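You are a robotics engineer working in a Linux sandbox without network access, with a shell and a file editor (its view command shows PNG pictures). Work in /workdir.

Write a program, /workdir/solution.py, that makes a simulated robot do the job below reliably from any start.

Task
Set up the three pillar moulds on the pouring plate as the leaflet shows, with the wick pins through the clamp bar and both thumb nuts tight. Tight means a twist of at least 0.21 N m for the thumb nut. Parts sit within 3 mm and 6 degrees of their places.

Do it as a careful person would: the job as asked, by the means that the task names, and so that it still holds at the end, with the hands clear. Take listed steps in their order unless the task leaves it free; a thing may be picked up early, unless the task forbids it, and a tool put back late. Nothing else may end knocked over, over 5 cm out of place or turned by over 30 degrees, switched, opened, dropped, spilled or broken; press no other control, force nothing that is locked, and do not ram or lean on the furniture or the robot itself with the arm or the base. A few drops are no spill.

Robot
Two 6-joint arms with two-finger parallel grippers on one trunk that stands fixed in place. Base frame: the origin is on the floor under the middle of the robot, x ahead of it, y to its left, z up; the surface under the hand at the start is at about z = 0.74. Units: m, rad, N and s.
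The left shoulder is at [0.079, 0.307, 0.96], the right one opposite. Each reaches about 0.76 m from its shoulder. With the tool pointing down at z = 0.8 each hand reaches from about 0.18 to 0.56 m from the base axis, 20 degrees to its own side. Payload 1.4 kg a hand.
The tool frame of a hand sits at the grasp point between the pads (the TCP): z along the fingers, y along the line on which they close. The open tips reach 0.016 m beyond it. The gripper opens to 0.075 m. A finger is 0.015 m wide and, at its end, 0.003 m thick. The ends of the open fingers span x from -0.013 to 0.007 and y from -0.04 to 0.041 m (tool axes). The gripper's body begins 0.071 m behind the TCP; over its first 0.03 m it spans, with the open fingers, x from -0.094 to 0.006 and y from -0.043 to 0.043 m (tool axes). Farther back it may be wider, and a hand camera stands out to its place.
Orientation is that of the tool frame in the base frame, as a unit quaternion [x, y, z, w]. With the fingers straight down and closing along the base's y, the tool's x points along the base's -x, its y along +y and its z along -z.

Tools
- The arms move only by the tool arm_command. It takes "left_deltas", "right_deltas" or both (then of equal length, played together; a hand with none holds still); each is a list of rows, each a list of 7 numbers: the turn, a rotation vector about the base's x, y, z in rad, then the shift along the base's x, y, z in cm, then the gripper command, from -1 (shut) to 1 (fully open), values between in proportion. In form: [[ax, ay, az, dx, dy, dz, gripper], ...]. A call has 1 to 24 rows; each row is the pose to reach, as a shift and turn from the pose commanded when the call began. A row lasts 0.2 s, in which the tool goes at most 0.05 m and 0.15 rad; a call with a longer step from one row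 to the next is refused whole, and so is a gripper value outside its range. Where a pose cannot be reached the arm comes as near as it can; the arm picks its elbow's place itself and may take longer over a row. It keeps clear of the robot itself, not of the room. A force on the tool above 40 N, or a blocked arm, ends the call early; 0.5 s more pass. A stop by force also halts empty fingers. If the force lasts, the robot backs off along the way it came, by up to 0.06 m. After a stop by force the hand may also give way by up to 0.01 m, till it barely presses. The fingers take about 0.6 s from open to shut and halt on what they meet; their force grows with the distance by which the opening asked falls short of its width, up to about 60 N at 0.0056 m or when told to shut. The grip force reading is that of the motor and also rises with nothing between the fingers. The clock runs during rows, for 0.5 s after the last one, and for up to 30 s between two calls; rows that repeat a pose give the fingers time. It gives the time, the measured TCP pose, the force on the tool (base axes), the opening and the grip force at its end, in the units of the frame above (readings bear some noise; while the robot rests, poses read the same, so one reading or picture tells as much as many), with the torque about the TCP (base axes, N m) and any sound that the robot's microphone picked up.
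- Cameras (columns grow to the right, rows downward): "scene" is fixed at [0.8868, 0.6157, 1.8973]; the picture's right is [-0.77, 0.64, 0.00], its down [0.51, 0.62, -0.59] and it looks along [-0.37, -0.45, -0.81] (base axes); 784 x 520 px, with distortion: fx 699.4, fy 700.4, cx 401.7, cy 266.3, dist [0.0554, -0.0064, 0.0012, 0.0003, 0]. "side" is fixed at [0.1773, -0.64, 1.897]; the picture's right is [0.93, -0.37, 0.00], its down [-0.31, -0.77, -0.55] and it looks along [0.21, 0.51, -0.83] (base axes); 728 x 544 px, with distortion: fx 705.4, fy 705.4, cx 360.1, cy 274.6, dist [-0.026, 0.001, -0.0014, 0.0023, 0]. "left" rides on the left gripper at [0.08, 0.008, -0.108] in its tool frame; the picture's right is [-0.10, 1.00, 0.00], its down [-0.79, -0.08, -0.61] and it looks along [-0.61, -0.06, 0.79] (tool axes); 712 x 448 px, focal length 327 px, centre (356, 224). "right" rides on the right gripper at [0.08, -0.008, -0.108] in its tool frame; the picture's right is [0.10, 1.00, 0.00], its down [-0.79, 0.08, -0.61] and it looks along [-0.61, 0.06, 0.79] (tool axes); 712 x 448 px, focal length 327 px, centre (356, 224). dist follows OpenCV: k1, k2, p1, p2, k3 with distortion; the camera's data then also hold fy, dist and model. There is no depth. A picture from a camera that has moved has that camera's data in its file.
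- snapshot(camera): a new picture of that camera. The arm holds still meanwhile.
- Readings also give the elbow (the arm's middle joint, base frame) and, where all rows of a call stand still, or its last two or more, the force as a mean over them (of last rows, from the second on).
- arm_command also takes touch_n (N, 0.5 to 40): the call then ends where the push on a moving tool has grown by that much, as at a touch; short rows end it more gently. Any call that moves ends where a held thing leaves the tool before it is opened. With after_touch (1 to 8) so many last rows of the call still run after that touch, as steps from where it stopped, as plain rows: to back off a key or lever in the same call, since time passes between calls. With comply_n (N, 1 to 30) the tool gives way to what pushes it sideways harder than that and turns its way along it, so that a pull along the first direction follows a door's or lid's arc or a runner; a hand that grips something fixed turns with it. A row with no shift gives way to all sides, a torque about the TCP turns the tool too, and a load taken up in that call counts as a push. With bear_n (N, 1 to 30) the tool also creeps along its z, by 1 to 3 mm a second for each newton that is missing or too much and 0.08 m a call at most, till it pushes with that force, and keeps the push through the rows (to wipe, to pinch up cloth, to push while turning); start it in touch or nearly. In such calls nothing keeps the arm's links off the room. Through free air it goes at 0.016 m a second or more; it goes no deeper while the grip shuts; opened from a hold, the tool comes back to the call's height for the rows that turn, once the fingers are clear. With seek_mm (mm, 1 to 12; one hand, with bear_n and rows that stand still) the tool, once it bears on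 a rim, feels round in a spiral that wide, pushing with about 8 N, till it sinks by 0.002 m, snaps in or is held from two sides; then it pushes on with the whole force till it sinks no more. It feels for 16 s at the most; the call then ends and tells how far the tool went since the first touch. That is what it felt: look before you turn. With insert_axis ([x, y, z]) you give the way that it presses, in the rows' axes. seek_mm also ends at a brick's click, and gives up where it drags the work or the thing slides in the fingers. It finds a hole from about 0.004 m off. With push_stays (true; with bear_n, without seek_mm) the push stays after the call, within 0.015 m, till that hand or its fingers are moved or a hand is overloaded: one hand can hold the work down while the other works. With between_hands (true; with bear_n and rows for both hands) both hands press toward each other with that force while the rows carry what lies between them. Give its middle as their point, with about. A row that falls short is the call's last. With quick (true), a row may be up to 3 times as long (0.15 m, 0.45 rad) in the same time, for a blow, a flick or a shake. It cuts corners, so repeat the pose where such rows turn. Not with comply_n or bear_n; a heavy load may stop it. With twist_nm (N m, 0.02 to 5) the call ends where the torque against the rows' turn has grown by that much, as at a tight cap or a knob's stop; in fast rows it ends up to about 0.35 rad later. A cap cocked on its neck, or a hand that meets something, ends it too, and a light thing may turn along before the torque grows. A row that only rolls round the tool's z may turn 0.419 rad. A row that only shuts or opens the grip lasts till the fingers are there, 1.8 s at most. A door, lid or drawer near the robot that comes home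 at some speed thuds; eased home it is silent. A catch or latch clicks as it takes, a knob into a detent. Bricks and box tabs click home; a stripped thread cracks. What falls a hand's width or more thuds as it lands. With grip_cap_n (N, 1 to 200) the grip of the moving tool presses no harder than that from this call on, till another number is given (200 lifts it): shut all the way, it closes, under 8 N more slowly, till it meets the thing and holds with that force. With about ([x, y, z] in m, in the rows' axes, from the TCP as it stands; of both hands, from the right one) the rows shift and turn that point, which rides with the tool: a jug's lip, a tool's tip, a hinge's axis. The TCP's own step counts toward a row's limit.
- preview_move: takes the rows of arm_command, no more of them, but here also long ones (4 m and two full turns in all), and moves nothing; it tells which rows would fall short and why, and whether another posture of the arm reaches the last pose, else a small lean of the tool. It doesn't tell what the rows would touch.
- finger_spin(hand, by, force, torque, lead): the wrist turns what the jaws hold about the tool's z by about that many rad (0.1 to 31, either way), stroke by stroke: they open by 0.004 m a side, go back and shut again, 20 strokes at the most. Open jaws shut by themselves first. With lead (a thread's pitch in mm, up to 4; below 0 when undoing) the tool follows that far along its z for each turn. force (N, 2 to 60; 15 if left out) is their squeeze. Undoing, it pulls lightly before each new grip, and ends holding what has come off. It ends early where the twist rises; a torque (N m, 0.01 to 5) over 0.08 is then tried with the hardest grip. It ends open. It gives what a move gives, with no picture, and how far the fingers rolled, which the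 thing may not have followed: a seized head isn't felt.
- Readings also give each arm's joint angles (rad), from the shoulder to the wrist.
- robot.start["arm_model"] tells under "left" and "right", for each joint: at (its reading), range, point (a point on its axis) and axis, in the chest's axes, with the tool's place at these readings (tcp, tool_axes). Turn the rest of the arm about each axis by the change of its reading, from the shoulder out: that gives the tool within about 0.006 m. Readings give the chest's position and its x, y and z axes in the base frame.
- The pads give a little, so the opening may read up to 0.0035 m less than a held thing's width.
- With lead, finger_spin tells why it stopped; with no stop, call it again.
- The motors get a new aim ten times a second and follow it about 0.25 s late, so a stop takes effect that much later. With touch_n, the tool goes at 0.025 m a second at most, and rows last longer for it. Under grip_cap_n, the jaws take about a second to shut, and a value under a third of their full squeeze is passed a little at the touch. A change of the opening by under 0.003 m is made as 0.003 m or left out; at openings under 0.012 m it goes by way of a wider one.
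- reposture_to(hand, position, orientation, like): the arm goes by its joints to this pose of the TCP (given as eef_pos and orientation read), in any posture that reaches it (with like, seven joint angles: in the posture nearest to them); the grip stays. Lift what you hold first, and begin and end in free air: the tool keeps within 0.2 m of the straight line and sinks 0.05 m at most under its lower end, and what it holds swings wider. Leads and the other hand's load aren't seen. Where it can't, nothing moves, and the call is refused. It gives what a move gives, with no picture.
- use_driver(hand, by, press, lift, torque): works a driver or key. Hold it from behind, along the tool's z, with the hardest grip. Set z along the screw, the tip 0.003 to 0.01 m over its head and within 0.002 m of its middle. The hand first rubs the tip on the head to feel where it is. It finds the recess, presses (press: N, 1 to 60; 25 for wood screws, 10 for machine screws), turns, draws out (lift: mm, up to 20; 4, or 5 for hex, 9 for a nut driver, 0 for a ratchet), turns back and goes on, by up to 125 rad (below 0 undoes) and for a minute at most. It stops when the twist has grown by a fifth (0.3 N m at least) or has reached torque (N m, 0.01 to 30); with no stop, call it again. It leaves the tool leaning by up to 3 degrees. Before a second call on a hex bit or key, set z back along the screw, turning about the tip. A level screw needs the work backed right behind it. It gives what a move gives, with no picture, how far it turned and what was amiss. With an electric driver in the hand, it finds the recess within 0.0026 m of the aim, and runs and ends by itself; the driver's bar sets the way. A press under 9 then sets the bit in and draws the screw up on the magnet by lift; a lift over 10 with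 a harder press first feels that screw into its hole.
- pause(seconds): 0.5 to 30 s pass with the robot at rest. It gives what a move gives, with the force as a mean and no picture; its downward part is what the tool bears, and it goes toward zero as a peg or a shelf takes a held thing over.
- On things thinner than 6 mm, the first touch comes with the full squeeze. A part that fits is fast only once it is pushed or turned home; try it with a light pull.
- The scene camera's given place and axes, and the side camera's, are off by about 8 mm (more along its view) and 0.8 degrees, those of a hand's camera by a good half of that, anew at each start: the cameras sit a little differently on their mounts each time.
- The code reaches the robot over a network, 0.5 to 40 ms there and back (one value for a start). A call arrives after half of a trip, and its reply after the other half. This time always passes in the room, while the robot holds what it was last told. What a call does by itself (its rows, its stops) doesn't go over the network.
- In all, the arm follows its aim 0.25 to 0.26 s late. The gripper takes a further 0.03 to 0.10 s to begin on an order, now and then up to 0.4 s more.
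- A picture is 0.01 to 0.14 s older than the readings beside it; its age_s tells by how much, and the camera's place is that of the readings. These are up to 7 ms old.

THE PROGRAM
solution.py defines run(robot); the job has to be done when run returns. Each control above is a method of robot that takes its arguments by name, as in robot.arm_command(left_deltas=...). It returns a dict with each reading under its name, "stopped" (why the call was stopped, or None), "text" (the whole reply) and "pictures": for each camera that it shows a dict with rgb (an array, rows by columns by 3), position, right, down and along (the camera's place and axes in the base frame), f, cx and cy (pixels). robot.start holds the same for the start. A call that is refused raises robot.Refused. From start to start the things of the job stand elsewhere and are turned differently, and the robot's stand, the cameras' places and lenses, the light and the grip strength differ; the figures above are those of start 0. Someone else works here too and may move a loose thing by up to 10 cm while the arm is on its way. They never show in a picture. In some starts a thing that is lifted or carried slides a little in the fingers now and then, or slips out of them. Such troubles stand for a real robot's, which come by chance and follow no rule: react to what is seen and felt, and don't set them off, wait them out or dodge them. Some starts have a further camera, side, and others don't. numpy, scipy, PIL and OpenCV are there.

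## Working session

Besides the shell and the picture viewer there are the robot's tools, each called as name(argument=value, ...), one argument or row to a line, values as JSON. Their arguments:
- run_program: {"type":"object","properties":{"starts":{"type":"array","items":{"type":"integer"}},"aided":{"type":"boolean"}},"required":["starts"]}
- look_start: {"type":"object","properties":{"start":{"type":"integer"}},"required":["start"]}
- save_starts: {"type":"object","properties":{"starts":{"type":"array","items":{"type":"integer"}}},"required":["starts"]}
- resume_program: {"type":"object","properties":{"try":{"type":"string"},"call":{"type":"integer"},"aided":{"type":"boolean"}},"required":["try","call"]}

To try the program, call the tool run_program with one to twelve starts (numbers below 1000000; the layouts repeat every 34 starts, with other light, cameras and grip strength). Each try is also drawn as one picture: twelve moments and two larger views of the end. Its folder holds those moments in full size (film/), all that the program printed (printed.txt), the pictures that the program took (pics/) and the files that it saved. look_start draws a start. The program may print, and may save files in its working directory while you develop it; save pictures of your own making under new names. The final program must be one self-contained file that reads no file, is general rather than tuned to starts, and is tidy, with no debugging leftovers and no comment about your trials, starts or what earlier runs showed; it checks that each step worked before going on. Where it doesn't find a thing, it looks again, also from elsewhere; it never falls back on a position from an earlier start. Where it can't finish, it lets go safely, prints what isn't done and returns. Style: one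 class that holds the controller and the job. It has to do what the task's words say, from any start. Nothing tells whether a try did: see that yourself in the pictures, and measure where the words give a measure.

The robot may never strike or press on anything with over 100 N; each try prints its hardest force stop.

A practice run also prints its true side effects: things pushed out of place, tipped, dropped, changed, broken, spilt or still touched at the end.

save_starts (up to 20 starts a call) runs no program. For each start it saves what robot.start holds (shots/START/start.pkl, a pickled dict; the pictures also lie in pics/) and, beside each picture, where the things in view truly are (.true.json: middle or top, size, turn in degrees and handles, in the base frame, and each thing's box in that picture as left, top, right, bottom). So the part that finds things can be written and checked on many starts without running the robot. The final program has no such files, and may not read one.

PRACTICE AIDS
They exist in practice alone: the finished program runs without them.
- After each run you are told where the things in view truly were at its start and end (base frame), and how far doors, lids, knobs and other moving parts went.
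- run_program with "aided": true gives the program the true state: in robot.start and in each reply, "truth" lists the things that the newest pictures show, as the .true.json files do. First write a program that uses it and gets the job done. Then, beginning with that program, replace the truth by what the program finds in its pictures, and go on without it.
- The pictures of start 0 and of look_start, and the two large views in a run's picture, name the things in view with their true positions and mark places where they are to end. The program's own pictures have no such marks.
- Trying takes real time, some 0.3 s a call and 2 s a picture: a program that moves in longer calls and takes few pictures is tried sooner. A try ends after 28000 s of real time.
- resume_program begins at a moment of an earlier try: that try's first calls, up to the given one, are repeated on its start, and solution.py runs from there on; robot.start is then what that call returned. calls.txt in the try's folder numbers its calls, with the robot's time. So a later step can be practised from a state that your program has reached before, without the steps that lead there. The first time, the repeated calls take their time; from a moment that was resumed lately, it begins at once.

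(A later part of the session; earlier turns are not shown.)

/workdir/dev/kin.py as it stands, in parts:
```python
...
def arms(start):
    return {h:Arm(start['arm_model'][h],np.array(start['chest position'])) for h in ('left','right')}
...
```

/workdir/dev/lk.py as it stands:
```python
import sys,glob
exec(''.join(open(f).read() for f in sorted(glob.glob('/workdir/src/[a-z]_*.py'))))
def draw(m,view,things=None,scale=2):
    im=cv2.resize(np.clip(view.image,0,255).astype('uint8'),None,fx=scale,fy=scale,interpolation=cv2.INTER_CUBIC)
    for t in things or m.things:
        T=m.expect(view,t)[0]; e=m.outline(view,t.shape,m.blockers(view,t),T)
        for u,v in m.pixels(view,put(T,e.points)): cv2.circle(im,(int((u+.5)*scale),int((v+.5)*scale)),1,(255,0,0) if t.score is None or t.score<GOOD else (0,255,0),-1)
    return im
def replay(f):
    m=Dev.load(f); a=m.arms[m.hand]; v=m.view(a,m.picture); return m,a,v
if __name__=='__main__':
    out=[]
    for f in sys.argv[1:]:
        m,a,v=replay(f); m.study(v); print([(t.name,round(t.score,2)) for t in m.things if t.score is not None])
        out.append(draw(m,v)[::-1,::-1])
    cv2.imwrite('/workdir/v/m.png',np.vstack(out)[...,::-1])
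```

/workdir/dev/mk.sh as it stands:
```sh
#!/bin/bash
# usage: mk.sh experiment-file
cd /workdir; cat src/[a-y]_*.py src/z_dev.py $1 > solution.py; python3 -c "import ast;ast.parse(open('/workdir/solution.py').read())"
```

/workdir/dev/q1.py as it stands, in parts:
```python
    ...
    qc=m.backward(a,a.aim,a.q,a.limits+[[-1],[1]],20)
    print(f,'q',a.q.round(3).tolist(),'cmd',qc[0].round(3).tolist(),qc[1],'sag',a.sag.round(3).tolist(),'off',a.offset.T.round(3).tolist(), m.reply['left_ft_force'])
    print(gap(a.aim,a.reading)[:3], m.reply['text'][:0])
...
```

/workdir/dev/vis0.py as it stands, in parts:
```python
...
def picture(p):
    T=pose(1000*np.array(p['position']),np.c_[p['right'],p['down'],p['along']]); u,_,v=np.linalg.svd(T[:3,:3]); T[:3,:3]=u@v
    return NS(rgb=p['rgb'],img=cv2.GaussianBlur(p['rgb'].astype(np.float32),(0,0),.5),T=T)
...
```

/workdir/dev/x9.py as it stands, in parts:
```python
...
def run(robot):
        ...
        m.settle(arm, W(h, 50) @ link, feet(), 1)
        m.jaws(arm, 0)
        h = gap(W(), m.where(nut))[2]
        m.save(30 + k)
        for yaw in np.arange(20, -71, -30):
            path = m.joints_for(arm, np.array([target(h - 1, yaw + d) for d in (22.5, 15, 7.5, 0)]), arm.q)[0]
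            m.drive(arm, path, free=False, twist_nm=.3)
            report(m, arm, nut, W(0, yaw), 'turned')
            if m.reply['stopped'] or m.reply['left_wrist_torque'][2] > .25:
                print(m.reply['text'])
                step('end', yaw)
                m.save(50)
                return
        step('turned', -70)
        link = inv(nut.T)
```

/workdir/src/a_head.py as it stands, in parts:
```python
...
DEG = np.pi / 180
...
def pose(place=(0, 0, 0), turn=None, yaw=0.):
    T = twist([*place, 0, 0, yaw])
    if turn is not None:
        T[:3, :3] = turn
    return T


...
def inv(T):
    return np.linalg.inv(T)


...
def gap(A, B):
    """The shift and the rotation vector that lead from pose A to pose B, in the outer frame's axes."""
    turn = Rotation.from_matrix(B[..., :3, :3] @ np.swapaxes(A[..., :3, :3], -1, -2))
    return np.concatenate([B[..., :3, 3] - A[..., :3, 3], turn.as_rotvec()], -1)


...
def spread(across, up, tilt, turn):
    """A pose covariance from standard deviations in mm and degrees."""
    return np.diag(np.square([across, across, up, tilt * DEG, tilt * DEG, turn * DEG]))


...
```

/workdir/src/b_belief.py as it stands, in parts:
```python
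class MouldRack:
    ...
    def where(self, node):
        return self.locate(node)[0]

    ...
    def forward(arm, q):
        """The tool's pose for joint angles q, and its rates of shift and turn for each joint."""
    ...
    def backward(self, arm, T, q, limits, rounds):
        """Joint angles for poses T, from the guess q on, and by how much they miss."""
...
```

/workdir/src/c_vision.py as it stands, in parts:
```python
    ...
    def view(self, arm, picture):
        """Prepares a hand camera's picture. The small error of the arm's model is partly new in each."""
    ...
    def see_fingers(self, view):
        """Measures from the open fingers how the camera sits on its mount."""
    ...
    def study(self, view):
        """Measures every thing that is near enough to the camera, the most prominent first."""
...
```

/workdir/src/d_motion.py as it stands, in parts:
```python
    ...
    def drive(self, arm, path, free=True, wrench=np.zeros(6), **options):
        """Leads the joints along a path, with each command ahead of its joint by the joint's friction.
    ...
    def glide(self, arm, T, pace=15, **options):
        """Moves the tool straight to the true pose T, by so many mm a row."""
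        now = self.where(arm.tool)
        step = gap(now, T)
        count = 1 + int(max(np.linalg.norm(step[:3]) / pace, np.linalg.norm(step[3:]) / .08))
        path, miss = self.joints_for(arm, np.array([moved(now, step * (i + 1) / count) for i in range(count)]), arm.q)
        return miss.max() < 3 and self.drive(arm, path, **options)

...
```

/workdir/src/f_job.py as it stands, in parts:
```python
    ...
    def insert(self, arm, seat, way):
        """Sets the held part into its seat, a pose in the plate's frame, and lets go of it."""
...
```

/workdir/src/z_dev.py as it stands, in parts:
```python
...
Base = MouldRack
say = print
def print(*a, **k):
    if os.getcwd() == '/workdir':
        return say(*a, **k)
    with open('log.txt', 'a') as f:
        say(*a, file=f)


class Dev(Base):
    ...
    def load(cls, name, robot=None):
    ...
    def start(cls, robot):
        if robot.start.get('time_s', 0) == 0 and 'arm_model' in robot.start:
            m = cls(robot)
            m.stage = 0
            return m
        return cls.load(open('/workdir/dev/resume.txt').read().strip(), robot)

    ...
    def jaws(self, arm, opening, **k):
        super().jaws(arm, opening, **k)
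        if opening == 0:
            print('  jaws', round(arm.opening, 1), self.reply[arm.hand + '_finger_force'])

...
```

```bash
cd /workdir; grep -n "look 15\|look 16\|TROUBLE\|FORGET\|  !" runs/033_start6/log.txt | head -50; sed -n 150,165p runs/033_start6/calls.txt | cut -c1-260
```

```text
14:  look 15 left t=41.2 [-0.3 -0.1  0.2] [ 0.1  0.  -0.3] ppl1.00 0.1 
104:  look 156 left t=241.7 [ 0.1 -0.5  1.2] [ 0.1 -0.1  0. ] ppl0.94 rse1.02 hse1.01 wpi0.95 sse1.01 wpi1.05 rtu1.00 0.3  slid [-0.1 -0.   0.1] [ 0. -0. -0.]
107:  FORGET square tube [482. -84. 751.] 0.05091038616195683
108:  look 160 left t=246.1 [ 0.6 -0.4 -0.4] [-0.1 -0.   0.2] ppl0.24 rse0.31 hse0.34 wpi0.32 sse0.33 wpi0.76 stu0.05 rtu0.36 0.5 
111: TROUBLE 160 246.1 RuntimeError('the wick pin does not sit in its place')
112:  look 165 right t=259.1 [-0.4  0.4 -0. ] [-0.2  0.1 -0.2] ppl1.05 cba1.10 htu1.07 rtu1.00 tnu1.00 0.3 
118: TROUBLE 176 279.2 RuntimeError('the grip on the wick pin failed')
198:  FORGET thumb nut [ 586. -176.  751.] 0.33554514147923936
346: TROUBLE 550 835.9 RuntimeError('the thumb nut is not where it was')
349: TROUBLE 553 839.9 RuntimeError('the thumb nut is not where it was')
352: TROUBLE 556 844.0 RuntimeError('the thumb nut is not where it was')
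416:   ! 670 1036.6 stopped in row 11 (left hand): the torque grew by the amount asked; the commanded pose is now the measured one {} [542.  17. 900.] 28.5
430:   ! 694 1072.9 stopped in row 8 (left hand): the torque grew by the amount asked; the commanded pose is now the measured one {} [546. 274. 901.] 28.5
459: TROUBLE 729 1109.5 RuntimeError('the thumb nut is not where it was')
467: TROUBLE 743 1122.0 RuntimeError('the thumb nut is not where it was')
150 236.5 s arm_command
151 237.2 s arm_command
152 238.0 s arm_command
153 238.7 s arm_command
154 240.2 s arm_command
155 241.7 s arm_command
156 241.8 s snapshot
157 243.0 s arm_command
158 244.1 s arm_command
159 246.1 s arm_command
160 246.1 s snapshot
161 249.8 s arm_command
162 252.9 s arm_command
163 256.1 s arm_command
164 259.1 s arm_command
165 259.1 s snapshot
```

```bash
cd /workdir; python3 - <<'E'
import sys; sys.path.insert(0,'dev')
from lk import *
for n in (156,160,162):
    try: m=Dev.load(f'runs/033_start6/lk_{n}.pkl')
    except Exception as e: print(n,e); continue
    a=m.arms[m.hand]
    print(n,m.hand,{k:v for k,v in m.picture.items() if k!='rgb'})
    C=a.reading@a.camera.T
    print('  cam by reading', C[:3,3], 'reply', m.reply[m.hand+'_eef_pos'], m.reply['time_s'])
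E
ls runs/033_start6/lk_1[56]*
```

```text
156 left {'position': array([0.46, 0.17, 0.92]), 'right': array([0.37, 0.93, 0.03]), 'down': array([ 0.58, -0.25,  0.78]), 'along': array([ 0.73, -0.27, -0.63]), 'f': 327.3, 'cx': 356.0, 'cy': 224.0, 'age_s': 0.095}
  cam by reading [455.47 171.09 926.73] reply [0.5539, 0.1337, 0.8336] 241.7
160 left {'position': array([0.45, 0.17, 0.99]), 'right': array([0.37, 0.93, 0.03]), 'down': array([ 0.54, -0.24,  0.81]), 'along': array([ 0.76, -0.28, -0.59]), 'f': 327.3, 'cx': 356.0, 'cy': 224.0, 'age_s': 0.098}
  cam by reading [449.69 171.46 996.16] reply [0.5523, 0.133, 0.9081] 246.1
162 [Errno 2] No such file or directory: 'runs/033_start6/lk_162.pkl'
runs/033_start6/lk_15.pkl
runs/033_start6/lk_156.pkl
runs/033_start6/lk_160.pkl
runs/033_start6/lk_165.pkl
```

```bash
cd /workdir; sed -n 96,122p runs/033_start6/log.txt | cut -c1-250; python3 - <<'E'
import sys; sys.path.insert(0,'dev')
from lk import *
for n in (156,160):
    m=Dev.load(f'runs/033_start6/lk_{n}.pkl'); a=m.arms[m.hand]
    print(n,'q',(a.q/DEG).round(1),'off',(a.offset.T/DEG).round(2),'sag',(a.sag/DEG).round(2), m.reply['left_ft_force'], m.reply['left_wrist_torque'],'aim-read',gap(a.reading,a.aim).round(3))
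m,a,v=replay('runs/033_start6/lk_160.pkl')
C0=m.where(a.camera); T0=m.where(a.tool)
m.P[a.tool.block,a.tool.block]+=spread(6,6,3,3)
m.study(v); print([(t.name,round(t.score,2)) for t in m.things if t.score is not None])
d=gap(C0,m.where(a.camera)); print(d[:3],d[3:]/DEG)
d=gap(T0,m.where(a.tool)); print(d[:3],d[3:]/DEG)
J=m.forward(a,a.q)[1]; print('joint equiv', np.linalg.solve(J,d)/DEG)
cv2.imwrite('/workdir/v/m.png',draw(m,v)[::-1,::-1,::-1])
E
```

```text
 grasp wick pin 0.7 left 10
  look 137 left t=220.3 [ 0.3 -1.2  0.6] [ 0.   0.1 -0.1] ppl0.93 wpi1.10 0.1 
  look 139 left t=222.0 [ 0.3 -0.1  0. ] [ 0.1 -0.   0.1] wpi1.09 0.1 
  jaws 1.9 49.5
  look 145 left t=232.0 [-0.6  0.7 -0.2] [-0.   0.1 -0.2] ppl0.90 rse1.01 hse1.03 wpi0.97 sse1.01 wpi1.07 rtu1.00 0.3  slid [-1.9 -0.  -0.2] [ 0.  -1.3 -0. ]
  look 147 left t=233.7 [-0.2  0.4 -0.8] [ 0.1  0.1 -0.1] ppl0.92 rse1.01 hse1.03 wpi0.94 sse1.04 wpi1.08 rtu1.00 0.4  slid [ 0.  -0.  -0.1] [-0. -0.  0.]
  settle True 6 [[-0.7, 0.4, -1.0], [-0.7, 0.4, -1.0]] sag [ 0. -5.  4. -2. -1.  3.] fr [2. 8. 3. 5. 3. 1.]
    off [-0.7  0.3 -2.6] [ 0.2  0.  -0. ] [[1.7, -0.3, 7.0]]
  look 156 left t=241.7 [ 0.1 -0.5  1.2] [ 0.1 -0.1  0. ] ppl0.94 rse1.02 hse1.01 wpi0.95 sse1.01 wpi1.05 rtu1.00 0.3  slid [-0.1 -0.   0.1] [ 0. -0. -0.]
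    off [-0.  -0.3 -1. ] [ 0.3 -0.2  0. ] [[1.7, -0.3, 7.0]]
    off [-0.  -0.3 -1. ] [ 0.3 -0.2  0. ] [[1.7, -0.3, 7.0]]
  FORGET square tube [482. -84. 751.] 0.05091038616195683
  look 160 left t=246.1 [ 0.6 -0.4 -0.4] [-0.1 -0.   0.2] ppl0.24 rse0.31 hse0.34 wpi0.32 sse0.33 wpi0.76 stu0.05 rtu0.36 0.5 
   cmp wick pin [562.6 137.9 832.6] [12.6 -6.1  3.6] -15.9 -134.0 tilt 0 rel [ 1.  0. 78.]
    off [13.6 -5.8  3.8] [ 0.6  2.7 -0.1] []
 TROUBLE 160 246.1 RuntimeError('the wick pin does not sit in its place')
  look 165 right t=259.1 [-0.4  0.4 -0. ] [-0.2  0.1 -0.2] ppl1.05 cba1.10 htu1.07 rtu1.00 tnu1.00 0.3 
  finds [('square tube', 0.67, [482.0, -84.0]), ('square tube', 0.67, [482.0, -84.0])] 43
 grasp wick pin 0.8 left 20
  look 170 left t=272.7 [ 1.   0.3 -0.1] [ 0.   0.  -0.1] ppl0.97 rse1.03 hse1.03 wpi0.94 sse1.05 wpi0.94 rtu1.00 stu1.08 0.3 
  look 172 left t=274.6 [-0.7  0.2 -0.1] [ 0.   0.1 -0. ] ppl0.95 rse1.03 hse1.03 wpi0.96 sse1.03 wpi0.94 rtu1.01 0.3 
  jaws 0.4 15.1
 TROUBLE 176 279.2 RuntimeError('the grip on the wick pin failed')
 grasp wick pin 1.0 left 20
  look 179 left t=282.6 [-1.1 -0.2 -0.7] [ 0.1  0.1 -0.2] ppl0.90 rse1.04 hse1.04 wpi0.95 sse1.06 wpi0.88 rtu1.02 stu1.09 0.4 
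  look 181 left t=284.5 [ 0.6 -0.9  0.7] [ 0. -0.  0.] ppl0.97 rse1.03 hse1.04 wpi0.95 sse1.04 wpi0.93 rtu0.99 0.3 
  jaws 0.9 17.7
156 q [18.7 62.7 41.8 61.8 90.8  2.4] off [-0.68  1.22  0.79  4.16 -0.16 -0.3 ] sag [ 0.01 -0.26  0.21 -0.11 -0.07  0.15] [1.7, -0.3, 7.0] [-0.03, -0.05, -0.04] aim-read [-10.6    2.6  -20.38   0.01   0.06   0.  ]
160 q [18.8 60.2 29.7 73.7 90.9  2.6] off [-0.67  1.22  0.78  4.16 -0.16 -0.3 ] sag [ 0.02 -0.09  0.14  0.71 -0.04  0.14] [-3.5, 0.4, -1.1] [-0.02, -0.12, 0.0] aim-read [-10.3    3.06  -6.14   0.02   0.05   0.  ]
[('plate', np.float64(0.95)), ('round seal', np.float64(1.0)), ('hexagon seal', np.float64(1.03)), ('wick pin', np.float64(0.95)), ('square seal', np.float64(1.04)), ('wick pin', np.float64(1.08)), ('square tube', np.float64(1.07)), ('round tube', np.float64(1.0))]
[ -9.05   4.4  -11.28] [ 0.7   2.17 -0.37]
[-13.02   5.   -15.24] [ 0.7   2.18 -0.36]
joint equiv [-0.08 -5.91 14.78 -6.58 -0.16 -0.41]
```

```bash
cd /workdir; cat > dev/mv.py <<'E'
"""mv.py run : how far each picture's camera place differs from the preceding command's reading, and aim minus reading"""
import sys; sys.path.insert(0,'dev')
from lk import *
for d in sorted(glob.glob(f'runs/{sys.argv[1]}_start*'),key=lambda s:int(s.split('start')[1])):
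    ref={}; out=[]
    for f in sorted(glob.glob(d+'/lk_*.pkl'),key=lambda s:int(s.split('lk_')[1][:-4])):
        m=pickle.load(open(f,'rb')); a=m['arms'][m['hand']]; p=m['picture']
        C=pose(1000*np.array(p['position']),Rotation.from_matrix(np.c_[p['right'],p['down'],p['along']]).as_matrix())
        ref.setdefault(a.hand,[]).append((f.split('lk_')[1][:-4],inv(a.reading)@C,p['age_s'],gap(a.reading,a.aim)))
    for h,L in ref.items():
        X=np.array([gap(L[0][1],x[1]) for x in L]); X-=np.median(X,0)
        e=np.linalg.norm(X*[1,1,1,200,200,200],axis=1)
        print(d[5:],h,len(L),'median',np.median(e).round(2),[(L[i][0],round(float(e[i]),1),L[i][2]) for i in np.argsort(-e)[:6]])
E
python3 dev/mv.py 033 2>&1 | cut -c1-220
```

```text
033_start0 left 58 median 0.53 [('167', 1.1, 0.08), ('7', 1.0, 0.079), ('82', 1.0, 0.078), ('105', 0.9, 0.072), ('43', 0.9, 0.084), ('143', 0.9, 0.068)]
033_start0 right 6 median 0.44 [('20', 0.5, 0.09), ('26', 0.5, 0.094), ('18', 0.4, 0.086), ('22', 0.4, 0.071), ('24', 0.3, 0.096), ('16', 0.3, 0.096)]
033_start3 left 136 median 0.59 [('560', 1.2, 0.096), ('261', 1.2, 0.077), ('311', 1.2, 0.097), ('362', 1.1, 0.079), ('242', 1.1, 0.096), ('307', 1.1, 0.097)]
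033_start3 right 1 median 0.0 [('27', 0.0, 0.097)]
033_start5 left 133 median 0.53 [('74', 1.4, 0.035), ('267', 1.2, 0.037), ('603', 1.1, 0.026), ('424', 1.1, 0.044), ('284', 1.0, 0.032), ('429', 1.0, 0.022)]
033_start5 right 9 median 0.31 [('361', 0.7, 0.016), ('363', 0.4, 0.027), ('391', 0.4, 0.035), ('387', 0.3, 0.025), ('24', 0.3, 0.039), ('26', 0.3, 0.025)]
033_start6 left 154 median 0.56 [('395', 1.3, 0.088), ('329', 1.2, 0.091), ('517', 1.2, 0.12), ('331', 1.1, 0.118), ('686', 1.1, 0.096), ('466', 1.1, 0.115)]
033_start6 right 12 median 0.47 [('435', 0.7, 0.097), ('416', 0.6, 0.092), ('20', 0.6, 0.112), ('24', 0.6, 0.114), ('425', 0.6, 0.102), ('325', 0.5, 0.12)]
033_start9 left 99 median 0.65 [('271', 1.2, 0.121), ('249', 1.2, 0.097), ('156', 1.1, 0.106), ('212', 1.1, 0.114), ('165', 1.1, 0.115), ('448', 1.1, 0.096)]
033_start9 right 46 median 0.49 [('223', 1.0, 0.106), ('24', 0.8, 0.093), ('551', 0.8, 0.097), ('376', 0.7, 0.113), ('242', 0.7, 0.101), ('333', 0.7, 0.105)]
033_start12 left 33 median 0.51 [('90', 1.2, 0.046), ('101', 1.2, 0.021), ('95', 1.0, 0.024), ('83', 1.0, 0.025), ('103', 0.9, 0.043), ('64', 0.8, 0.043)]
033_start12 right 14 median 0.4 [('114', 1.1, 0.027), ('109', 1.0, 0.045), ('111', 0.8, 0.041), ('17', 0.8, 0.032), ('117', 0.7, 0.051), ('119', 0.5, 0.046)]
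033_start14 left 62 median 0.46 [('99', 0.9, 0.025), ('95', 0.9, 0.041), ('52', 0.9, 0.04), ('45', 0.9, 0.044), ('9', 0.9, 0.039), ('199', 0.8, 0.046)]
033_start14 right 6 median 0.38 [('23', 0.6, 0.045), ('15', 0.5, 0.025), ('25', 0.4, 0.036), ('17', 0.4, 0.049), ('19', 0.3, 0.034), ('21', 0.2, 0.028)]
033_start16 left 156 median 0.53 [('434', 1.1, 0.088), ('421', 1.0, 0.092), ('50', 1.0, 0.087), ('102', 1.0, 0.098), ('306', 0.9, 0.095), ('66', 0.9, 0.083)]
033_start16 right 4 median 0.41 [('55', 0.6, 0.082), ('15', 0.5, 0.088), ('17', 0.3, 0.088), ('19', 0.3, 0.094)]
033_start23 left 144 median 0.59 [('427', 1.5, 0.035), ('32', 1.5, 0.042), ('30', 1.3, 0.022), ('112', 1.3, 0.033), ('442', 1.2, 0.017), ('447', 1.2, 0.031)]
033_start23 right 1 median 0.0 [('25', 0.0, 0.025)]
033_start27 left 94 median 0.67 [('418', 1.4, 0.051), ('475', 1.3, 0.05), ('445', 1.3, 0.02), ('424', 1.3, 0.025), ('450', 1.3, 0.039), ('460', 1.3, 0.029)]
033_start27 right 53 median 0.55 [('559', 1.1, 0.026), ('533', 1.1, 0.033), ('508', 1.0, 0.043), ('498', 1.0, 0.038), ('564', 0.9, 0.019), ('544', 0.9, 0.05)]
033_start28 left 66 median 0.47 [('27', 1.0, 0.116), ('284', 0.8, 0.117), ('201', 0.8, 0.112), ('315', 0.8, 0.123), ('282', 0.7, 0.138), ('203', 0.7, 0.109)]
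033_start28 right 19 median 0.44 [('265', 1.0, 0.138), ('230', 0.7, 0.13), ('20', 0.6, 0.14), ('242', 0.5, 0.113), ('221', 0.5, 0.122), ('244', 0.5, 0.141)]
033_start33 left 144 median 0.63 [('278', 1.4, 0.021), ('442', 1.3, 0.024), ('320', 1.3, 0.046), ('249', 1.3, 0.031), ('245', 1.2, 0.038), ('447', 1.2, 0.035)]
033_start33 right 1 median 0.0 [('25', 0.0, 0.034)]
```

```bash
cd /workdir; cat > dev/x4.py <<'E'


def run(robot):
    r = robot.start
    for i in range(8):
        say(r['time_s'], r['left_eef_pos'], r['left_orientation'], r['left_joint angles'], r['left_ft_force'], r['left_wrist_torque'], r['left_width'])
        r = robot.snapshot(camera='left')
        cv2.imwrite(f'sq_{i}.png', r['pictures']['left']['rgb'][::-1, ::-1, ::-1])
        say('   ', {k: v for k, v in r.items() if k not in ('pictures', 'truth', 'text')} if i == 0 else '', r['pictures']['left']['position'], r['pictures']['left']['age_s'])
        r = robot.pause(seconds=.5)
E
dev/mk.sh dev/x4.py; sed -n 340,356p runs/033_start6/log.txt | cut -c1-250;  sed -n 452,470p runs/033_start6/log.txt | cut -c1-250
```

```text
    twist 0.04 yaw 105 h 7.1 [-2.5, 1.2, -0.7] 29.1 [(0.889, 161.0), (0.895, -148.0)]
  look 541 left t=824.9 [ 0.1 -0.6 -0.3] [-0.1 -0.1  0. ] ppl0.75 cba0.35 htu0.88 rtu0.84 cco0.68 stu0.88 tnu0.94 0.2 
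  settle True 4 [[0.6, -0.5, 2.8]] sag [  2.   3. -10.   7.   1.   2.] fr [ 1.  8. 10.  8.  2.  3.]
  jaws 28.9 39.2
    twist 0.04 yaw 103 h 8.2 [-4.6, 3.1, -0.5] 28.9 [(0.889, 161.0), (0.895, 123.0)]
  look 550 left t=835.9 [ 0.2 -0.5  0.9] [ 0.  -0.1  0. ] ppl0.45 cba0.37 htu0.31 rtu0.23 cco0.29 stu0.19 tnu0.30 0.2 
 TROUBLE 550 835.9 RuntimeError('the thumb nut is not where it was')
 swing left 2.1 [ 14. -76.] 40
  look 553 left t=839.9 [ 0.1 -0.4  0.7] [ 0.  -0.1  0. ] ppl0.23 cba0.38 htu0.26 rtu0.20 tnu0.26 cco0.23 stu0.24 tnu0.22 0.2 
 TROUBLE 553 839.9 RuntimeError('the thumb nut is not where it was')
 swing left 2.1 [ 14. -76.] 40
  look 556 left t=844.0 [ 1.3 -0.5  0.5] [-0.1 -0.3 -0.2] ppl0.45 cba0.79 htu1.01 rtu0.63 cco0.38 stu0.32 tnu0.53 0.2 
 TROUBLE 556 844.0 RuntimeError('the thumb nut is not where it was')
 swing left 2.1 [ 14. -76.] 40
  look 559 left t=848.1 [ 0.6 -1.8  0.5] [-0.1  0.1  0.2] ppl0.63 cba0.98 htu1.07 rtu1.01 tnu0.89 cco0.85 stu0.96 tnu0.85 0.3 
  jaws 28.9 38.8
    twist 0.03 yaw 105 h 6.2 [-2.2, 0.4, 0.0] 28.9 [(0.889, 161.0), (0.895, 35.0)]
STEP 20 left nut checked
 swing left 3.3 [ 72. -78.] 10
  look 720 left t=1101.3 [-0.9 -2.1 -0.4] [ 0.   0.1 -0.1] cba0.92 htu0.89 tnu1.04 0.2 
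  settle True 4 [[-0.1, 0.5, 0.1]] sag [ -2.   7. -18.  19.  -3.  -6.] fr [2. 7. 3. 8. 3. 3.]
  jaws 28.9 50.0
    twist 0.37 yaw -110 h 0.6 [5.5, -1.4, 1.9] 28.9 [(0.888, -70.0), (0.888, -34.0)]
  look 729 left t=1109.5 [0.5 0.6 0.4] [-0.  -0.   0.1] cba0.12 tnu0.19 0.1 
 TROUBLE 729 1109.5 RuntimeError('the thumb nut is not where it was')
 swing left 3.2 [ 72. -78.] 10
  look 731 left t=1111.8 [-0.5 -0.1 -0.2] [ 0.  0. -0.] cba1.07 tnu1.05 0.1 
  settle True 6 [[0.6, 0.1, 3.1]] sag [ -3.   4. -10.  16.  -0.  -8.] fr [2. 7. 6. 8. 4. 3.]
  jaws 28.7 50.1
    twist 0.32 yaw -110 h 0.5 [-3.2, -0.6, 0.8] 28.7 [(0.888, -71.0), (0.888, -34.0)]
    twist 0.41 yaw -113 h 0.5 [-4.2, -0.9, 0.7] 28.7 [(0.888, -71.0), (0.888, -34.0)]
  look 743 left t=1122.0 [0.5 0.3 0.3] [-0. -0.  0.] cba0.15 tnu0.22 0.2 
 TROUBLE 743 1122.0 RuntimeError('the thumb nut is not where it was')
 swing left 3.3 [ 72. -78.] 10
  look 745 left t=1124.3 [-0.4 -0.3 -0.3] [ 0.  0. -0.] cba1.06 tnu1.06 0.1 
  settle True 7 [[-1.8, 0.3, -0.1]] sag [ -2.   1. -12.  18.  -1.  -6.] fr [2. 7. 4. 8. 2. 3.]
```

resume_program(
  try="033_start6",
  call=159,
  aided=true,
)

```text
start 6: the program ran to its end; ended at 254 s after 16 calls; force stops 0; side effects: none; picture: runs/036_start6/film.png
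truly, at the start (base frame, m): pouring plate middle [0.551, 0.145, 0.822], turned -92.0 degrees; hexagon seal middle [0.497, 0.377, 0.761], turned -92.0 degrees; wick pin middle [0.6, 0.464, 0.805], turned -92.0 degrees; hexagon mould tube middle [0.384, -0.08, 0.793], turned -92.0 degrees; round seal middle [0.397, 0.379, 0.761], turned -92.0 degrees; wick pin middle [0.5, 0.466, 0.805], turned -92.0 degrees; round mould tube middle [0.584, -0.086, 0.793], turned -92.0 degrees; square seal middle [0.597, 0.374, 0.761], turned -92.0 degrees; wick pin middle [0.4, 0.469, 0.805], turned -92.0 degrees; square mould tube middle [0.484, -0.083, 0.793], turned -92.0 degrees; clamp bar middle [0.418, 0.151, 0.757], turned -103.0 degrees; nylon collar middle [0.381, -0.17, 0.755], turned -92.0 degrees; nylon collar middle [0.446, -0.172, 0.755], turned -92.0 degrees; thumb nut middle [0.516, -0.174, 0.758], turned -92.0 degrees; thumb nut middle [0.586, -0.176, 0.758], turned -92.0 degrees
truly, at the end (base frame, m): pouring plate middle [0.55, 0.145, 0.822], turned -92.0 degrees; hexagon seal middle [0.553, 0.223, 0.773], turned -93.0 degrees; wick pin middle [0.553, 0.223, 0.829], turned -84.0 degrees; hexagon mould tube middle [0.384, -0.08, 0.793], turned -92.0 degrees; round seal middle [0.55, 0.144, 0.773], turned -125.0 degrees; wick pin middle [0.55, 0.144, 0.829], turned -134.0 degrees; round mould tube middle [0.584, -0.086, 0.793], turned -92.0 degrees; square seal middle [0.548, 0.067, 0.773], turned -92.0 degrees; wick pin middle [0.4, 0.469, 0.805], turned -92.0 degrees; square mould tube middle [0.484, -0.083, 0.793], turned -92.0 degrees; clamp bar middle [0.418, 0.151, 0.757], turned -103.0 degrees; nylon collar middle [0.381, -0.17, 0.755], turned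 -92.0 degrees; nylon collar middle [0.446, -0.172, 0.755], turned -92.0 degrees; thumb nut middle [0.516, -0.174, 0.758], turned -92.0 degrees; thumb nut middle [0.586, -0.176, 0.758], turned -92.0 degrees; pillar mould work board middle [0.491, 0.147, 0.745], turned -92.0 degrees
246.1 [0.5522, 0.1332, 0.908] [0.138, 0.98, -0.019, 0.141] [0.328, 1.052, 0.0, 0.518, 1.285, 1.587, 0.045] [-4.0, 0.9, -2.0] [-0.05, -0.11, 0.02] 0.0097
    {'stopped': None, 'taken': ''} [0.45 0.17 0.99] 0.121
247.1 [0.5547, 0.1323, 0.9104] [0.139, 0.979, -0.02, 0.146] [0.328, 1.056, 0.0, 0.501, 1.286, 1.587, 0.045] [-2.5, 0.4, 0.0] [-0.05, -0.08, 0.0] 0.0097
     [0.45 0.17 0.99] 0.118
248.2 [0.5547, 0.1323, 0.9103] [0.139, 0.979, -0.02, 0.146] [0.328, 1.056, 0.0, 0.501, 1.288, 1.587, 0.045] [-1.1, 1.0, 0.0] [-0.03, -0.1, 0.02] 0.0097
     [0.45 0.17 0.99] 0.106
249.2 [0.5547, 0.1323, 0.9103] [0.139, 0.979, -0.02, 0.146] [0.328, 1.056, 0.0, 0.501, 1.288, 1.587, 0.045] [-1.4, 0.0, -0.6] [-0.03, -0.1, -0.04] 0.0097
     [0.45 0.17 0.99] 0.116
250.2 [0.5547, 0.1323, 0.9102] [0.139, 0.979, -0.02, 0.146] [0.328, 1.056, 0.0, 0.501, 1.288, 1.587, 0.045] [-1.6, 1.2, -0.6] [-0.07, -0.09, -0.03] 0.0097
     [0.45 0.17 0.99] 0.093
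251.3 [0.5547, 0.1322, 0.9102] [0.139, 0.979, -0.02, 0.146] [0.328, 1.056, 0.0, 0.501, 1.288, 1.587, 0.045] [-2.2, 1.4, -1.6] [-0.05, -0.13, 0.0] 0.0097
     [0.45 0.17 0.99] 0.104
252.3 [0.5547, 0.1322, 0.9101] [0.139, 0.979, -0.02, 0.146] [0.328, 1.056, 0.0, 0.501, 1.288, 1.587, 0.045] [-2.7, -0.5, -0.3] [-0.04, -0.13, 0.01] 0.0097
     [0.45 0.17 0.99] 0.101
253.4 [0.5547, 0.1322, 0.9101] [0.139, 0.979, -0.02, 0.146] [0.328, 1.058, 0.0, 0.501, 1.288, 1.587, 0.045] [-1.7, 0.8, -1.4] [0.02, -0.12, -0.03] 0.0097
     [0.45 0.17 0.99] 0.088
```

```bash
cd /workdir; python3 - <<'E'
import sys; sys.path.insert(0,'dev')
from lk import *
for i in (0,1,2,7):
    m=Dev.load('runs/033_start6/lk_160.pkl'); a=m.arms['left']
    m.picture['rgb']=cv2.imread(f'runs/036_start6/sq_{i}.png')[::-1,::-1,::-1].copy()
    v=m.view(a,m.picture)
    T0=m.where(a.tool)
    m.P[a.tool.block,a.tool.block]+=spread(8,8,3,3)
    m.study(v); print([(t.name,round(float(t.score),2)) for t in m.things if t.score is not None])
    d=gap(T0,m.where(a.tool)); print(i,d[:3],d[3:]/DEG)
E
cat runs/036_start6/calls.txt | tail -22 | head -10
```

```text
[('plate', 0.94), ('round seal', 1.01), ('hexagon seal', 1.03), ('wick pin', 0.95), ('square seal', 1.04), ('wick pin', 1.07), ('square tube', 1.07), ('round tube', 1.0)]
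0 [-13.02   5.03 -15.24] [ 0.7   2.18 -0.37]
[('plate', 0.98), ('round seal', 1.03), ('hexagon seal', 1.01), ('wick pin', 0.92), ('square seal', 1.03), ('wick pin', 1.06), ('square tube', 1.06), ('round tube', 1.02)]
1 [-5.56  2.67 -2.19] [-0.21 -0.84 -0.34]
[('plate', 0.96), ('round seal', 1.03), ('hexagon seal', 1.01), ('wick pin', 0.93), ('square seal', 1.03), ('wick pin', 1.04), ('square tube', 1.06), ('round tube', 1.02)]
2 [-5.58  2.62 -2.25] [-0.21 -0.84 -0.34]
[('plate', 0.97), ('round seal', 1.02), ('hexagon seal', 1.01), ('wick pin', 0.95), ('square seal', 1.03), ('wick pin', 1.07), ('square tube', 1.04), ('round tube', 1.02)]
7 [-5.55  2.54 -2.52] [-0.21 -0.82 -0.37]
154 240.2 s arm_command
155 241.7 s arm_command
156 241.8 s snapshot
157 243.0 s arm_command
158 244.1 s arm_command
159 246.1 s arm_command
160 246.1 s snapshot
161 247.1 s pause
162 247.1 s snapshot
163 248.2 s pause
```

```bash
cd /workdir; cat > dev/x4.py <<'E'


def run(robot):
    m = Dev.load('/workdir/runs/033_start6/lk_156.pkl', robot)
    arm = m.arms['left']
    m.study(m.view(arm, m.picture))
    def show(tag):
        qa = m.backward(arm, arm.aim, arm.q, arm.limits + [[-1], [1]], 6)[0]
        say(tag, m.reply['time_s'], 'q', (arm.q / DEG).round(1), 'cmd-q', ((qa - arm.q) / DEG).round(1), 'aim-read', gap(arm.reading, arm.aim)[:3].round(1), m.reply['left_ft_force'], m.reply['left_wrist_torque'], round(arm.opening, 1), m.reply['text'][:200].replace('\n', '|'))
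    show('pressed')
    thing, arm.load = arm.load, None
    m.drive(arm, [arm.q], free=False); show('eased')
    m.jaws(arm, 9); show('opened')
    for i in range(7):
        m.glide(arm, m.where(arm.tool) @ pose([0, 0, -10]), pace=12, free=False); show(f'back {i}')
        r = robot.snapshot(camera='left')
        cv2.imwrite(f'sq_{i}.png', r['pictures']['left']['rgb'][::-1, ::-1, ::-1])
        say([(x['centre'], x.get('tilt')) for x in r['truth'] if x['name'] == 'wick pin'])
E
dev/mk.sh dev/x4.py
```

```text
(no output)
```

resume_program(
  try="033_start6",
  call=156,
  aided=true,
)

```text
start 6: the program ran to its end; ended at 250 s after 16 calls; force stops 0; side effects: none; picture: runs/037_start6/film.png
truly, at the start (base frame, m): pouring plate middle [0.551, 0.145, 0.822], turned -92.0 degrees; hexagon seal middle [0.497, 0.377, 0.761], turned -92.0 degrees; wick pin middle [0.6, 0.464, 0.805], turned -92.0 degrees; hexagon mould tube middle [0.384, -0.08, 0.793], turned -92.0 degrees; round seal middle [0.397, 0.379, 0.761], turned -92.0 degrees; wick pin middle [0.5, 0.466, 0.805], turned -92.0 degrees; round mould tube middle [0.584, -0.086, 0.793], turned -92.0 degrees; square seal middle [0.597, 0.374, 0.761], turned -92.0 degrees; wick pin middle [0.4, 0.469, 0.805], turned -92.0 degrees; square mould tube middle [0.484, -0.083, 0.793], turned -92.0 degrees; clamp bar middle [0.418, 0.151, 0.757], turned -103.0 degrees; nylon collar middle [0.381, -0.17, 0.755], turned -92.0 degrees; nylon collar middle [0.446, -0.172, 0.755], turned -92.0 degrees; thumb nut middle [0.516, -0.174, 0.758], turned -92.0 degrees; thumb nut middle [0.586, -0.176, 0.758], turned -92.0 degrees
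truly, at the end (base frame, m): pouring plate middle [0.55, 0.145, 0.822], turned -92.0 degrees; hexagon seal middle [0.553, 0.223, 0.773], turned -93.0 degrees; wick pin middle [0.553, 0.223, 0.829], turned -84.0 degrees; hexagon mould tube middle [0.384, -0.08, 0.793], turned -92.0 degrees; round seal middle [0.55, 0.144, 0.773], turned -125.0 degrees; wick pin middle [0.55, 0.144, 0.829], turned -134.0 degrees; round mould tube middle [0.584, -0.086, 0.793], turned -92.0 degrees; square seal middle [0.548, 0.067, 0.773], turned -92.0 degrees; wick pin middle [0.4, 0.469, 0.805], turned -92.0 degrees; square mould tube middle [0.484, -0.083, 0.793], turned -92.0 degrees; clamp bar middle [0.418, 0.151, 0.757], turned -103.0 degrees; nylon collar middle [0.381, -0.17, 0.755], turned -92.0 degrees; nylon collar middle [0.446, -0.172, 0.755], turned -92.0 degrees; thumb nut middle [0.516, -0.174, 0.758], turned -92.0 degrees; thumb nut middle [0.586, -0.176, 0.758], turned -92.0 degrees; pillar mould work board middle [0.491, 0.147, 0.745], turned -92.0 degrees
0.1, -0.3] [0.04, -0.01, -0.01] 9.7 time_s: 245.5|left_eef_pos: [0.5499, 0.1349, 0.8577]|left_orientation: [0.14, 0.983, -0.014, 0.117]|left_ft_force: [-1.0, -0.1, -0.3]|left_wrist_torque: [0.04, -0.01, -0.01]|left_width: 0.0097|left_fi
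[([0.553, 0.223, 0.829], 0), ([0.55, 0.144, 0.829], 0), ([0.4, 0.469, 0.805], 0)]
back 2 246.2 q [18.7 59.9 38.7 67.3 90.9  2.5] cmd-q [-0.   0.2 -0.9  0.8 -0.1  0. ] aim-read [-0.2 -0.1  2.7] [2.1, -0.1, -1.0] [-0.02, 0.0, -0.04] 9.7 time_s: 246.2|left_eef_pos: [0.5487, 0.1349, 0.871]|left_orientation: [0.139, 0.983, -0.015, 0.122]|left_ft_force: [2.1, -0.1, -1.0]|left_wrist_torque: [-0.02, 0.0, -0.04]|left_width: 0.0097|left_fing
[([0.553, 0.223, 0.829], 0), ([0.55, 0.144, 0.829], 0), ([0.4, 0.469, 0.805], 0)]
back 3 247.0 q [18.7 58.9 37.9 68.8 91.   2.5] cmd-q [ 0.1 -0.  -0.7  0.6 -0.1  0.2] aim-read [-0.1 -1.1  3.6] [3.8, -1.1, -0.3] [-0.02, -0.01, 0.01] 9.7 time_s: 247.0|left_eef_pos: [0.5471, 0.1359, 0.8834]|left_orientation: [0.139, 0.982, -0.015, 0.125]|left_ft_force: [3.8, -1.1, -0.3]|left_wrist_torque: [-0.02, -0.01, 0.01]|left_width: 0.0097|left_fi
[([0.553, 0.223, 0.829], 0), ([0.55, 0.144, 0.829], 0), ([0.4, 0.469, 0.805], 0)]
back 4 247.9 q [18.5 58.3 34.8 71.6 90.8  2.3] cmd-q [ 0.2 -0.4  1.3 -0.6  0.1  0.4] aim-read [-2.1 -1.4 -2.5] [4.0, -2.1, 0.2] [0.02, 0.02, 0.01] 9.7 time_s: 247.9|left_eef_pos: [0.5473, 0.1373, 0.9018]|left_orientation: [0.139, 0.981, -0.017, 0.132]|left_ft_force: [4.0, -2.1, 0.2]|left_wrist_torque: [0.02, 0.02, 0.01]|left_width: 0.0097|left_finge
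[([0.553, 0.223, 0.829], 0), ([0.55, 0.144, 0.829], 0), ([0.4, 0.469, 0.805], 0)]
back 5 248.8 q [18.8 58.5 32.3 73.9 91.   2.5] cmd-q [-0.2  0.1  0.1  0.2 -0.2 -0.1] aim-read [-0.7  1.6 -1.7] [-5.2, 2.0, -0.7] [-0.01, -0.07, 0.0] 9.7 time_s: 248.8|left_eef_pos: [0.545, 0.1361, 0.9111]|left_orientation: [0.139, 0.981, -0.016, 0.132]|left_ft_force: [-5.2, 2.0, -0.7]|left_wrist_torque: [-0.01, -0.07, 0.0]|left_width: 0.0097|left_fing
[([0.553, 0.223, 0.829], 0), ([0.55, 0.144, 0.829], 0), ([0.4, 0.469, 0.805], 0)]
back 6 249.6 q [18.8 58.5 30.  73.9 90.9  2.5] cmd-q [ 0.1  0.6 -0.7  2.8 -0.   0.2] aim-read [-9.8  2.6 -2.7] [-4.2, 1.8, -1.8] [-0.03, -0.11, -0.02] 9.7 time_s: 249.6|left_eef_pos: [0.5519, 0.1339, 0.9214]|left_orientation: [0.139, 0.979, -0.02, 0.151]|left_ft_force: [-4.2, 1.8, -1.8]|left_wrist_torque: [-0.03, -0.11, -0.02]|left_width: 0.0097|left_fi
[([0.553, 0.223, 0.829], 0), ([0.55, 0.144, 0.829], 0), ([0.4, 0.469, 0.805], 0)]
```

```bash
cd /workdir; python3 - <<'E'
import sys; sys.path.insert(0,'dev')
from lk import *
s=pickle.load(open('shots/6/start.pkl','rb')); print(np.array(s['arm_model']['left']['range'])/DEG)
for d in sorted(glob.glob('runs/033_start*'),key=lambda s:int(s.split('start')[1])):
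    R=[]
    for f in glob.glob(d+'/lk_*.pkl'):
        m=pickle.load(open(f,'rb')); a=m['arms'][m['hand']]
        if a.hand=='left':
            qa=Base.backward(Record(forward=Base.forward),a,a.aim,a.q,a.limits+[[-1],[1]],6)[0]
            R.append((a.q[3]/DEG,(qa-a.q)[3]/DEG,a.offset.T[3]/DEG,a.q[4]/DEG,a.q[5]/DEG,int(f.split('lk_')[1][:-4])))
    R=np.array(sorted(R,reverse=True)[:7]); print(d[5:],' '.join(f'{r[0]:.1f}({r[1]:+.1f},q5={r[4]:.0f},#{r[5]:.0f})' for r in R),'off',R[0,2].round(1))
E
```

```text
[[-148.  173.]
 [ -88.  118.]
 [   0.    0.]
 [   2.  175.]
 [ -88.   88.]
 [   2.  178.]
 [-118.  118.]]
033_start0 75.2(-0.1,q5=-2,#29) 75.0(+0.2,q5=-2,#11) 73.9(+0.4,q5=-24,#117) 73.0(+0.3,q5=-2,#7) 68.8(-0.3,q5=-2,#9) 64.1(-0.1,q5=-0,#3) 64.0(+0.3,q5=0,#5) off 1.0
033_start3 81.3(+0.5,q5=-1,#502) 79.0(-0.3,q5=14,#541) 78.1(-0.0,q5=-26,#19) 76.3(+1.2,q5=67,#551) 75.8(+0.5,q5=26,#17) 75.7(+0.2,q5=69,#419) 75.5(+0.6,q5=65,#560) off 2.7
033_start5 84.8(+0.4,q5=73,#464) 82.1(+0.8,q5=66,#610) 82.0(+0.1,q5=97,#284) 79.3(-0.3,q5=-26,#184) 77.7(+0.1,q5=61,#591) 76.6(-0.1,q5=45,#601) 76.2(+0.3,q5=-21,#589) off 1.6
033_start6 78.5(+4.3,q5=74,#720) 78.4(+2.2,q5=-81,#348) 78.2(+3.5,q5=74,#677) 77.8(+6.8,q5=70,#757) 77.7(+8.4,q5=74,#745) 77.5(+8.8,q5=74,#731) 77.2(+0.8,q5=78,#525) off 4.7
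033_start9 81.7(+0.4,q5=83,#455) 80.6(+1.2,q5=77,#618) 79.3(+0.3,q5=22,#594) 78.4(+0.8,q5=-60,#292) 75.4(+0.3,q5=0,#5) 75.1(+0.6,q5=-70,#165) 74.6(-0.1,q5=-71,#201) off -0.3
033_start12 79.2(+0.3,q5=26,#56) 76.5(+0.0,q5=53,#93) 75.3(+0.2,q5=-27,#66) 74.8(+0.2,q5=-53,#90) 74.7(+0.4,q5=0,#11) 73.3(+0.4,q5=-53,#98) 72.9(+0.1,q5=1,#9) off 4.3
033_start14 76.1(+0.1,q5=0,#5) 74.4(+0.3,q5=2,#9) 69.2(+0.1,q5=37,#142) 67.3(+0.4,q5=3,#41) 65.8(-0.4,q5=1,#7) 65.5(-0.8,q5=2,#221) 65.2(-0.5,q5=2,#197) off -2.7
033_start16 84.3(+0.0,q5=89,#325) 84.3(+0.2,q5=74,#618) 84.0(+0.6,q5=67,#625) 82.2(-0.1,q5=-34,#235) 81.7(-0.3,q5=75,#421) 81.4(-0.3,q5=67,#66) 81.3(+0.8,q5=74,#484) off -2.0
033_start23 84.2(+0.8,q5=65,#603) 83.9(-0.3,q5=73,#221) 83.0(+0.3,q5=49,#617) 81.9(+0.4,q5=-37,#594) 79.3(+0.8,q5=80,#323) 79.0(+0.2,q5=71,#421) 78.8(+0.7,q5=72,#490) off 0.7
033_start27 85.2(+2.2,q5=43,#590) 81.1(+0.2,q5=80,#617) 79.9(+0.7,q5=-59,#296) 79.0(+0.4,q5=91,#488) 75.2(+0.3,q5=0,#5) 73.2(+0.6,q5=-70,#186) 73.2(+0.2,q5=-0,#268) off 2.9
033_start28 83.8(-0.0,q5=-64,#297) 82.5(+0.6,q5=-74,#199) 77.5(+1.5,q5=27,#317) 77.3(+0.3,q5=-4,#152) 75.4(+1.8,q5=-0,#319) 74.8(+0.3,q5=-65,#284) 74.8(+1.0,q5=-12,#48) off 1.6
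033_start33 85.5(+0.7,q5=30,#644) 82.4(+0.5,q5=55,#664) 82.0(-0.1,q5=72,#652) 80.1(+0.3,q5=77,#470) 78.7(+0.8,q5=-24,#9) 77.6(+0.4,q5=-25,#15) 77.4(+0.2,q5=-24,#11) off 2.8
```

```bash
cd /workdir; cat > dev/x4.py <<'E'


def run(robot):
    m = Dev(robot)
    arm = m.arms['left']
    for a in m.arms.values():
        a.mounted = m.see_fingers(m.view(a, robot.start['pictures'][a.hand]))
    say('cam', arm.camera.T[:3, 3].round(1), robot.start['arm_model']['left']['range'][4])
    for q5 in (0, 35, 75):
        out = []
        for q3 in (60, 70, 74, 77, 80, 83, 86, 87.5):
            goal = np.array([0, 5, 75, q3, 90, q5]) * DEG
            arm.sag[:] = 0
            m.drive(arm, np.linspace(arm.q, goal, 4 + int(np.abs(arm.q - goal).max() / .1))[1:], free=False)
            out.append(f'{arm.q[3] / DEG:.1f}')
        say(q5, ' '.join(out), m.reply['left_ft_force'], m.reply['left_wrist_torque'], m.reply['text'].split('chest axes')[-1][60:200])
E
dev/mk.sh dev/x4.py
```

```text
(no output)
```

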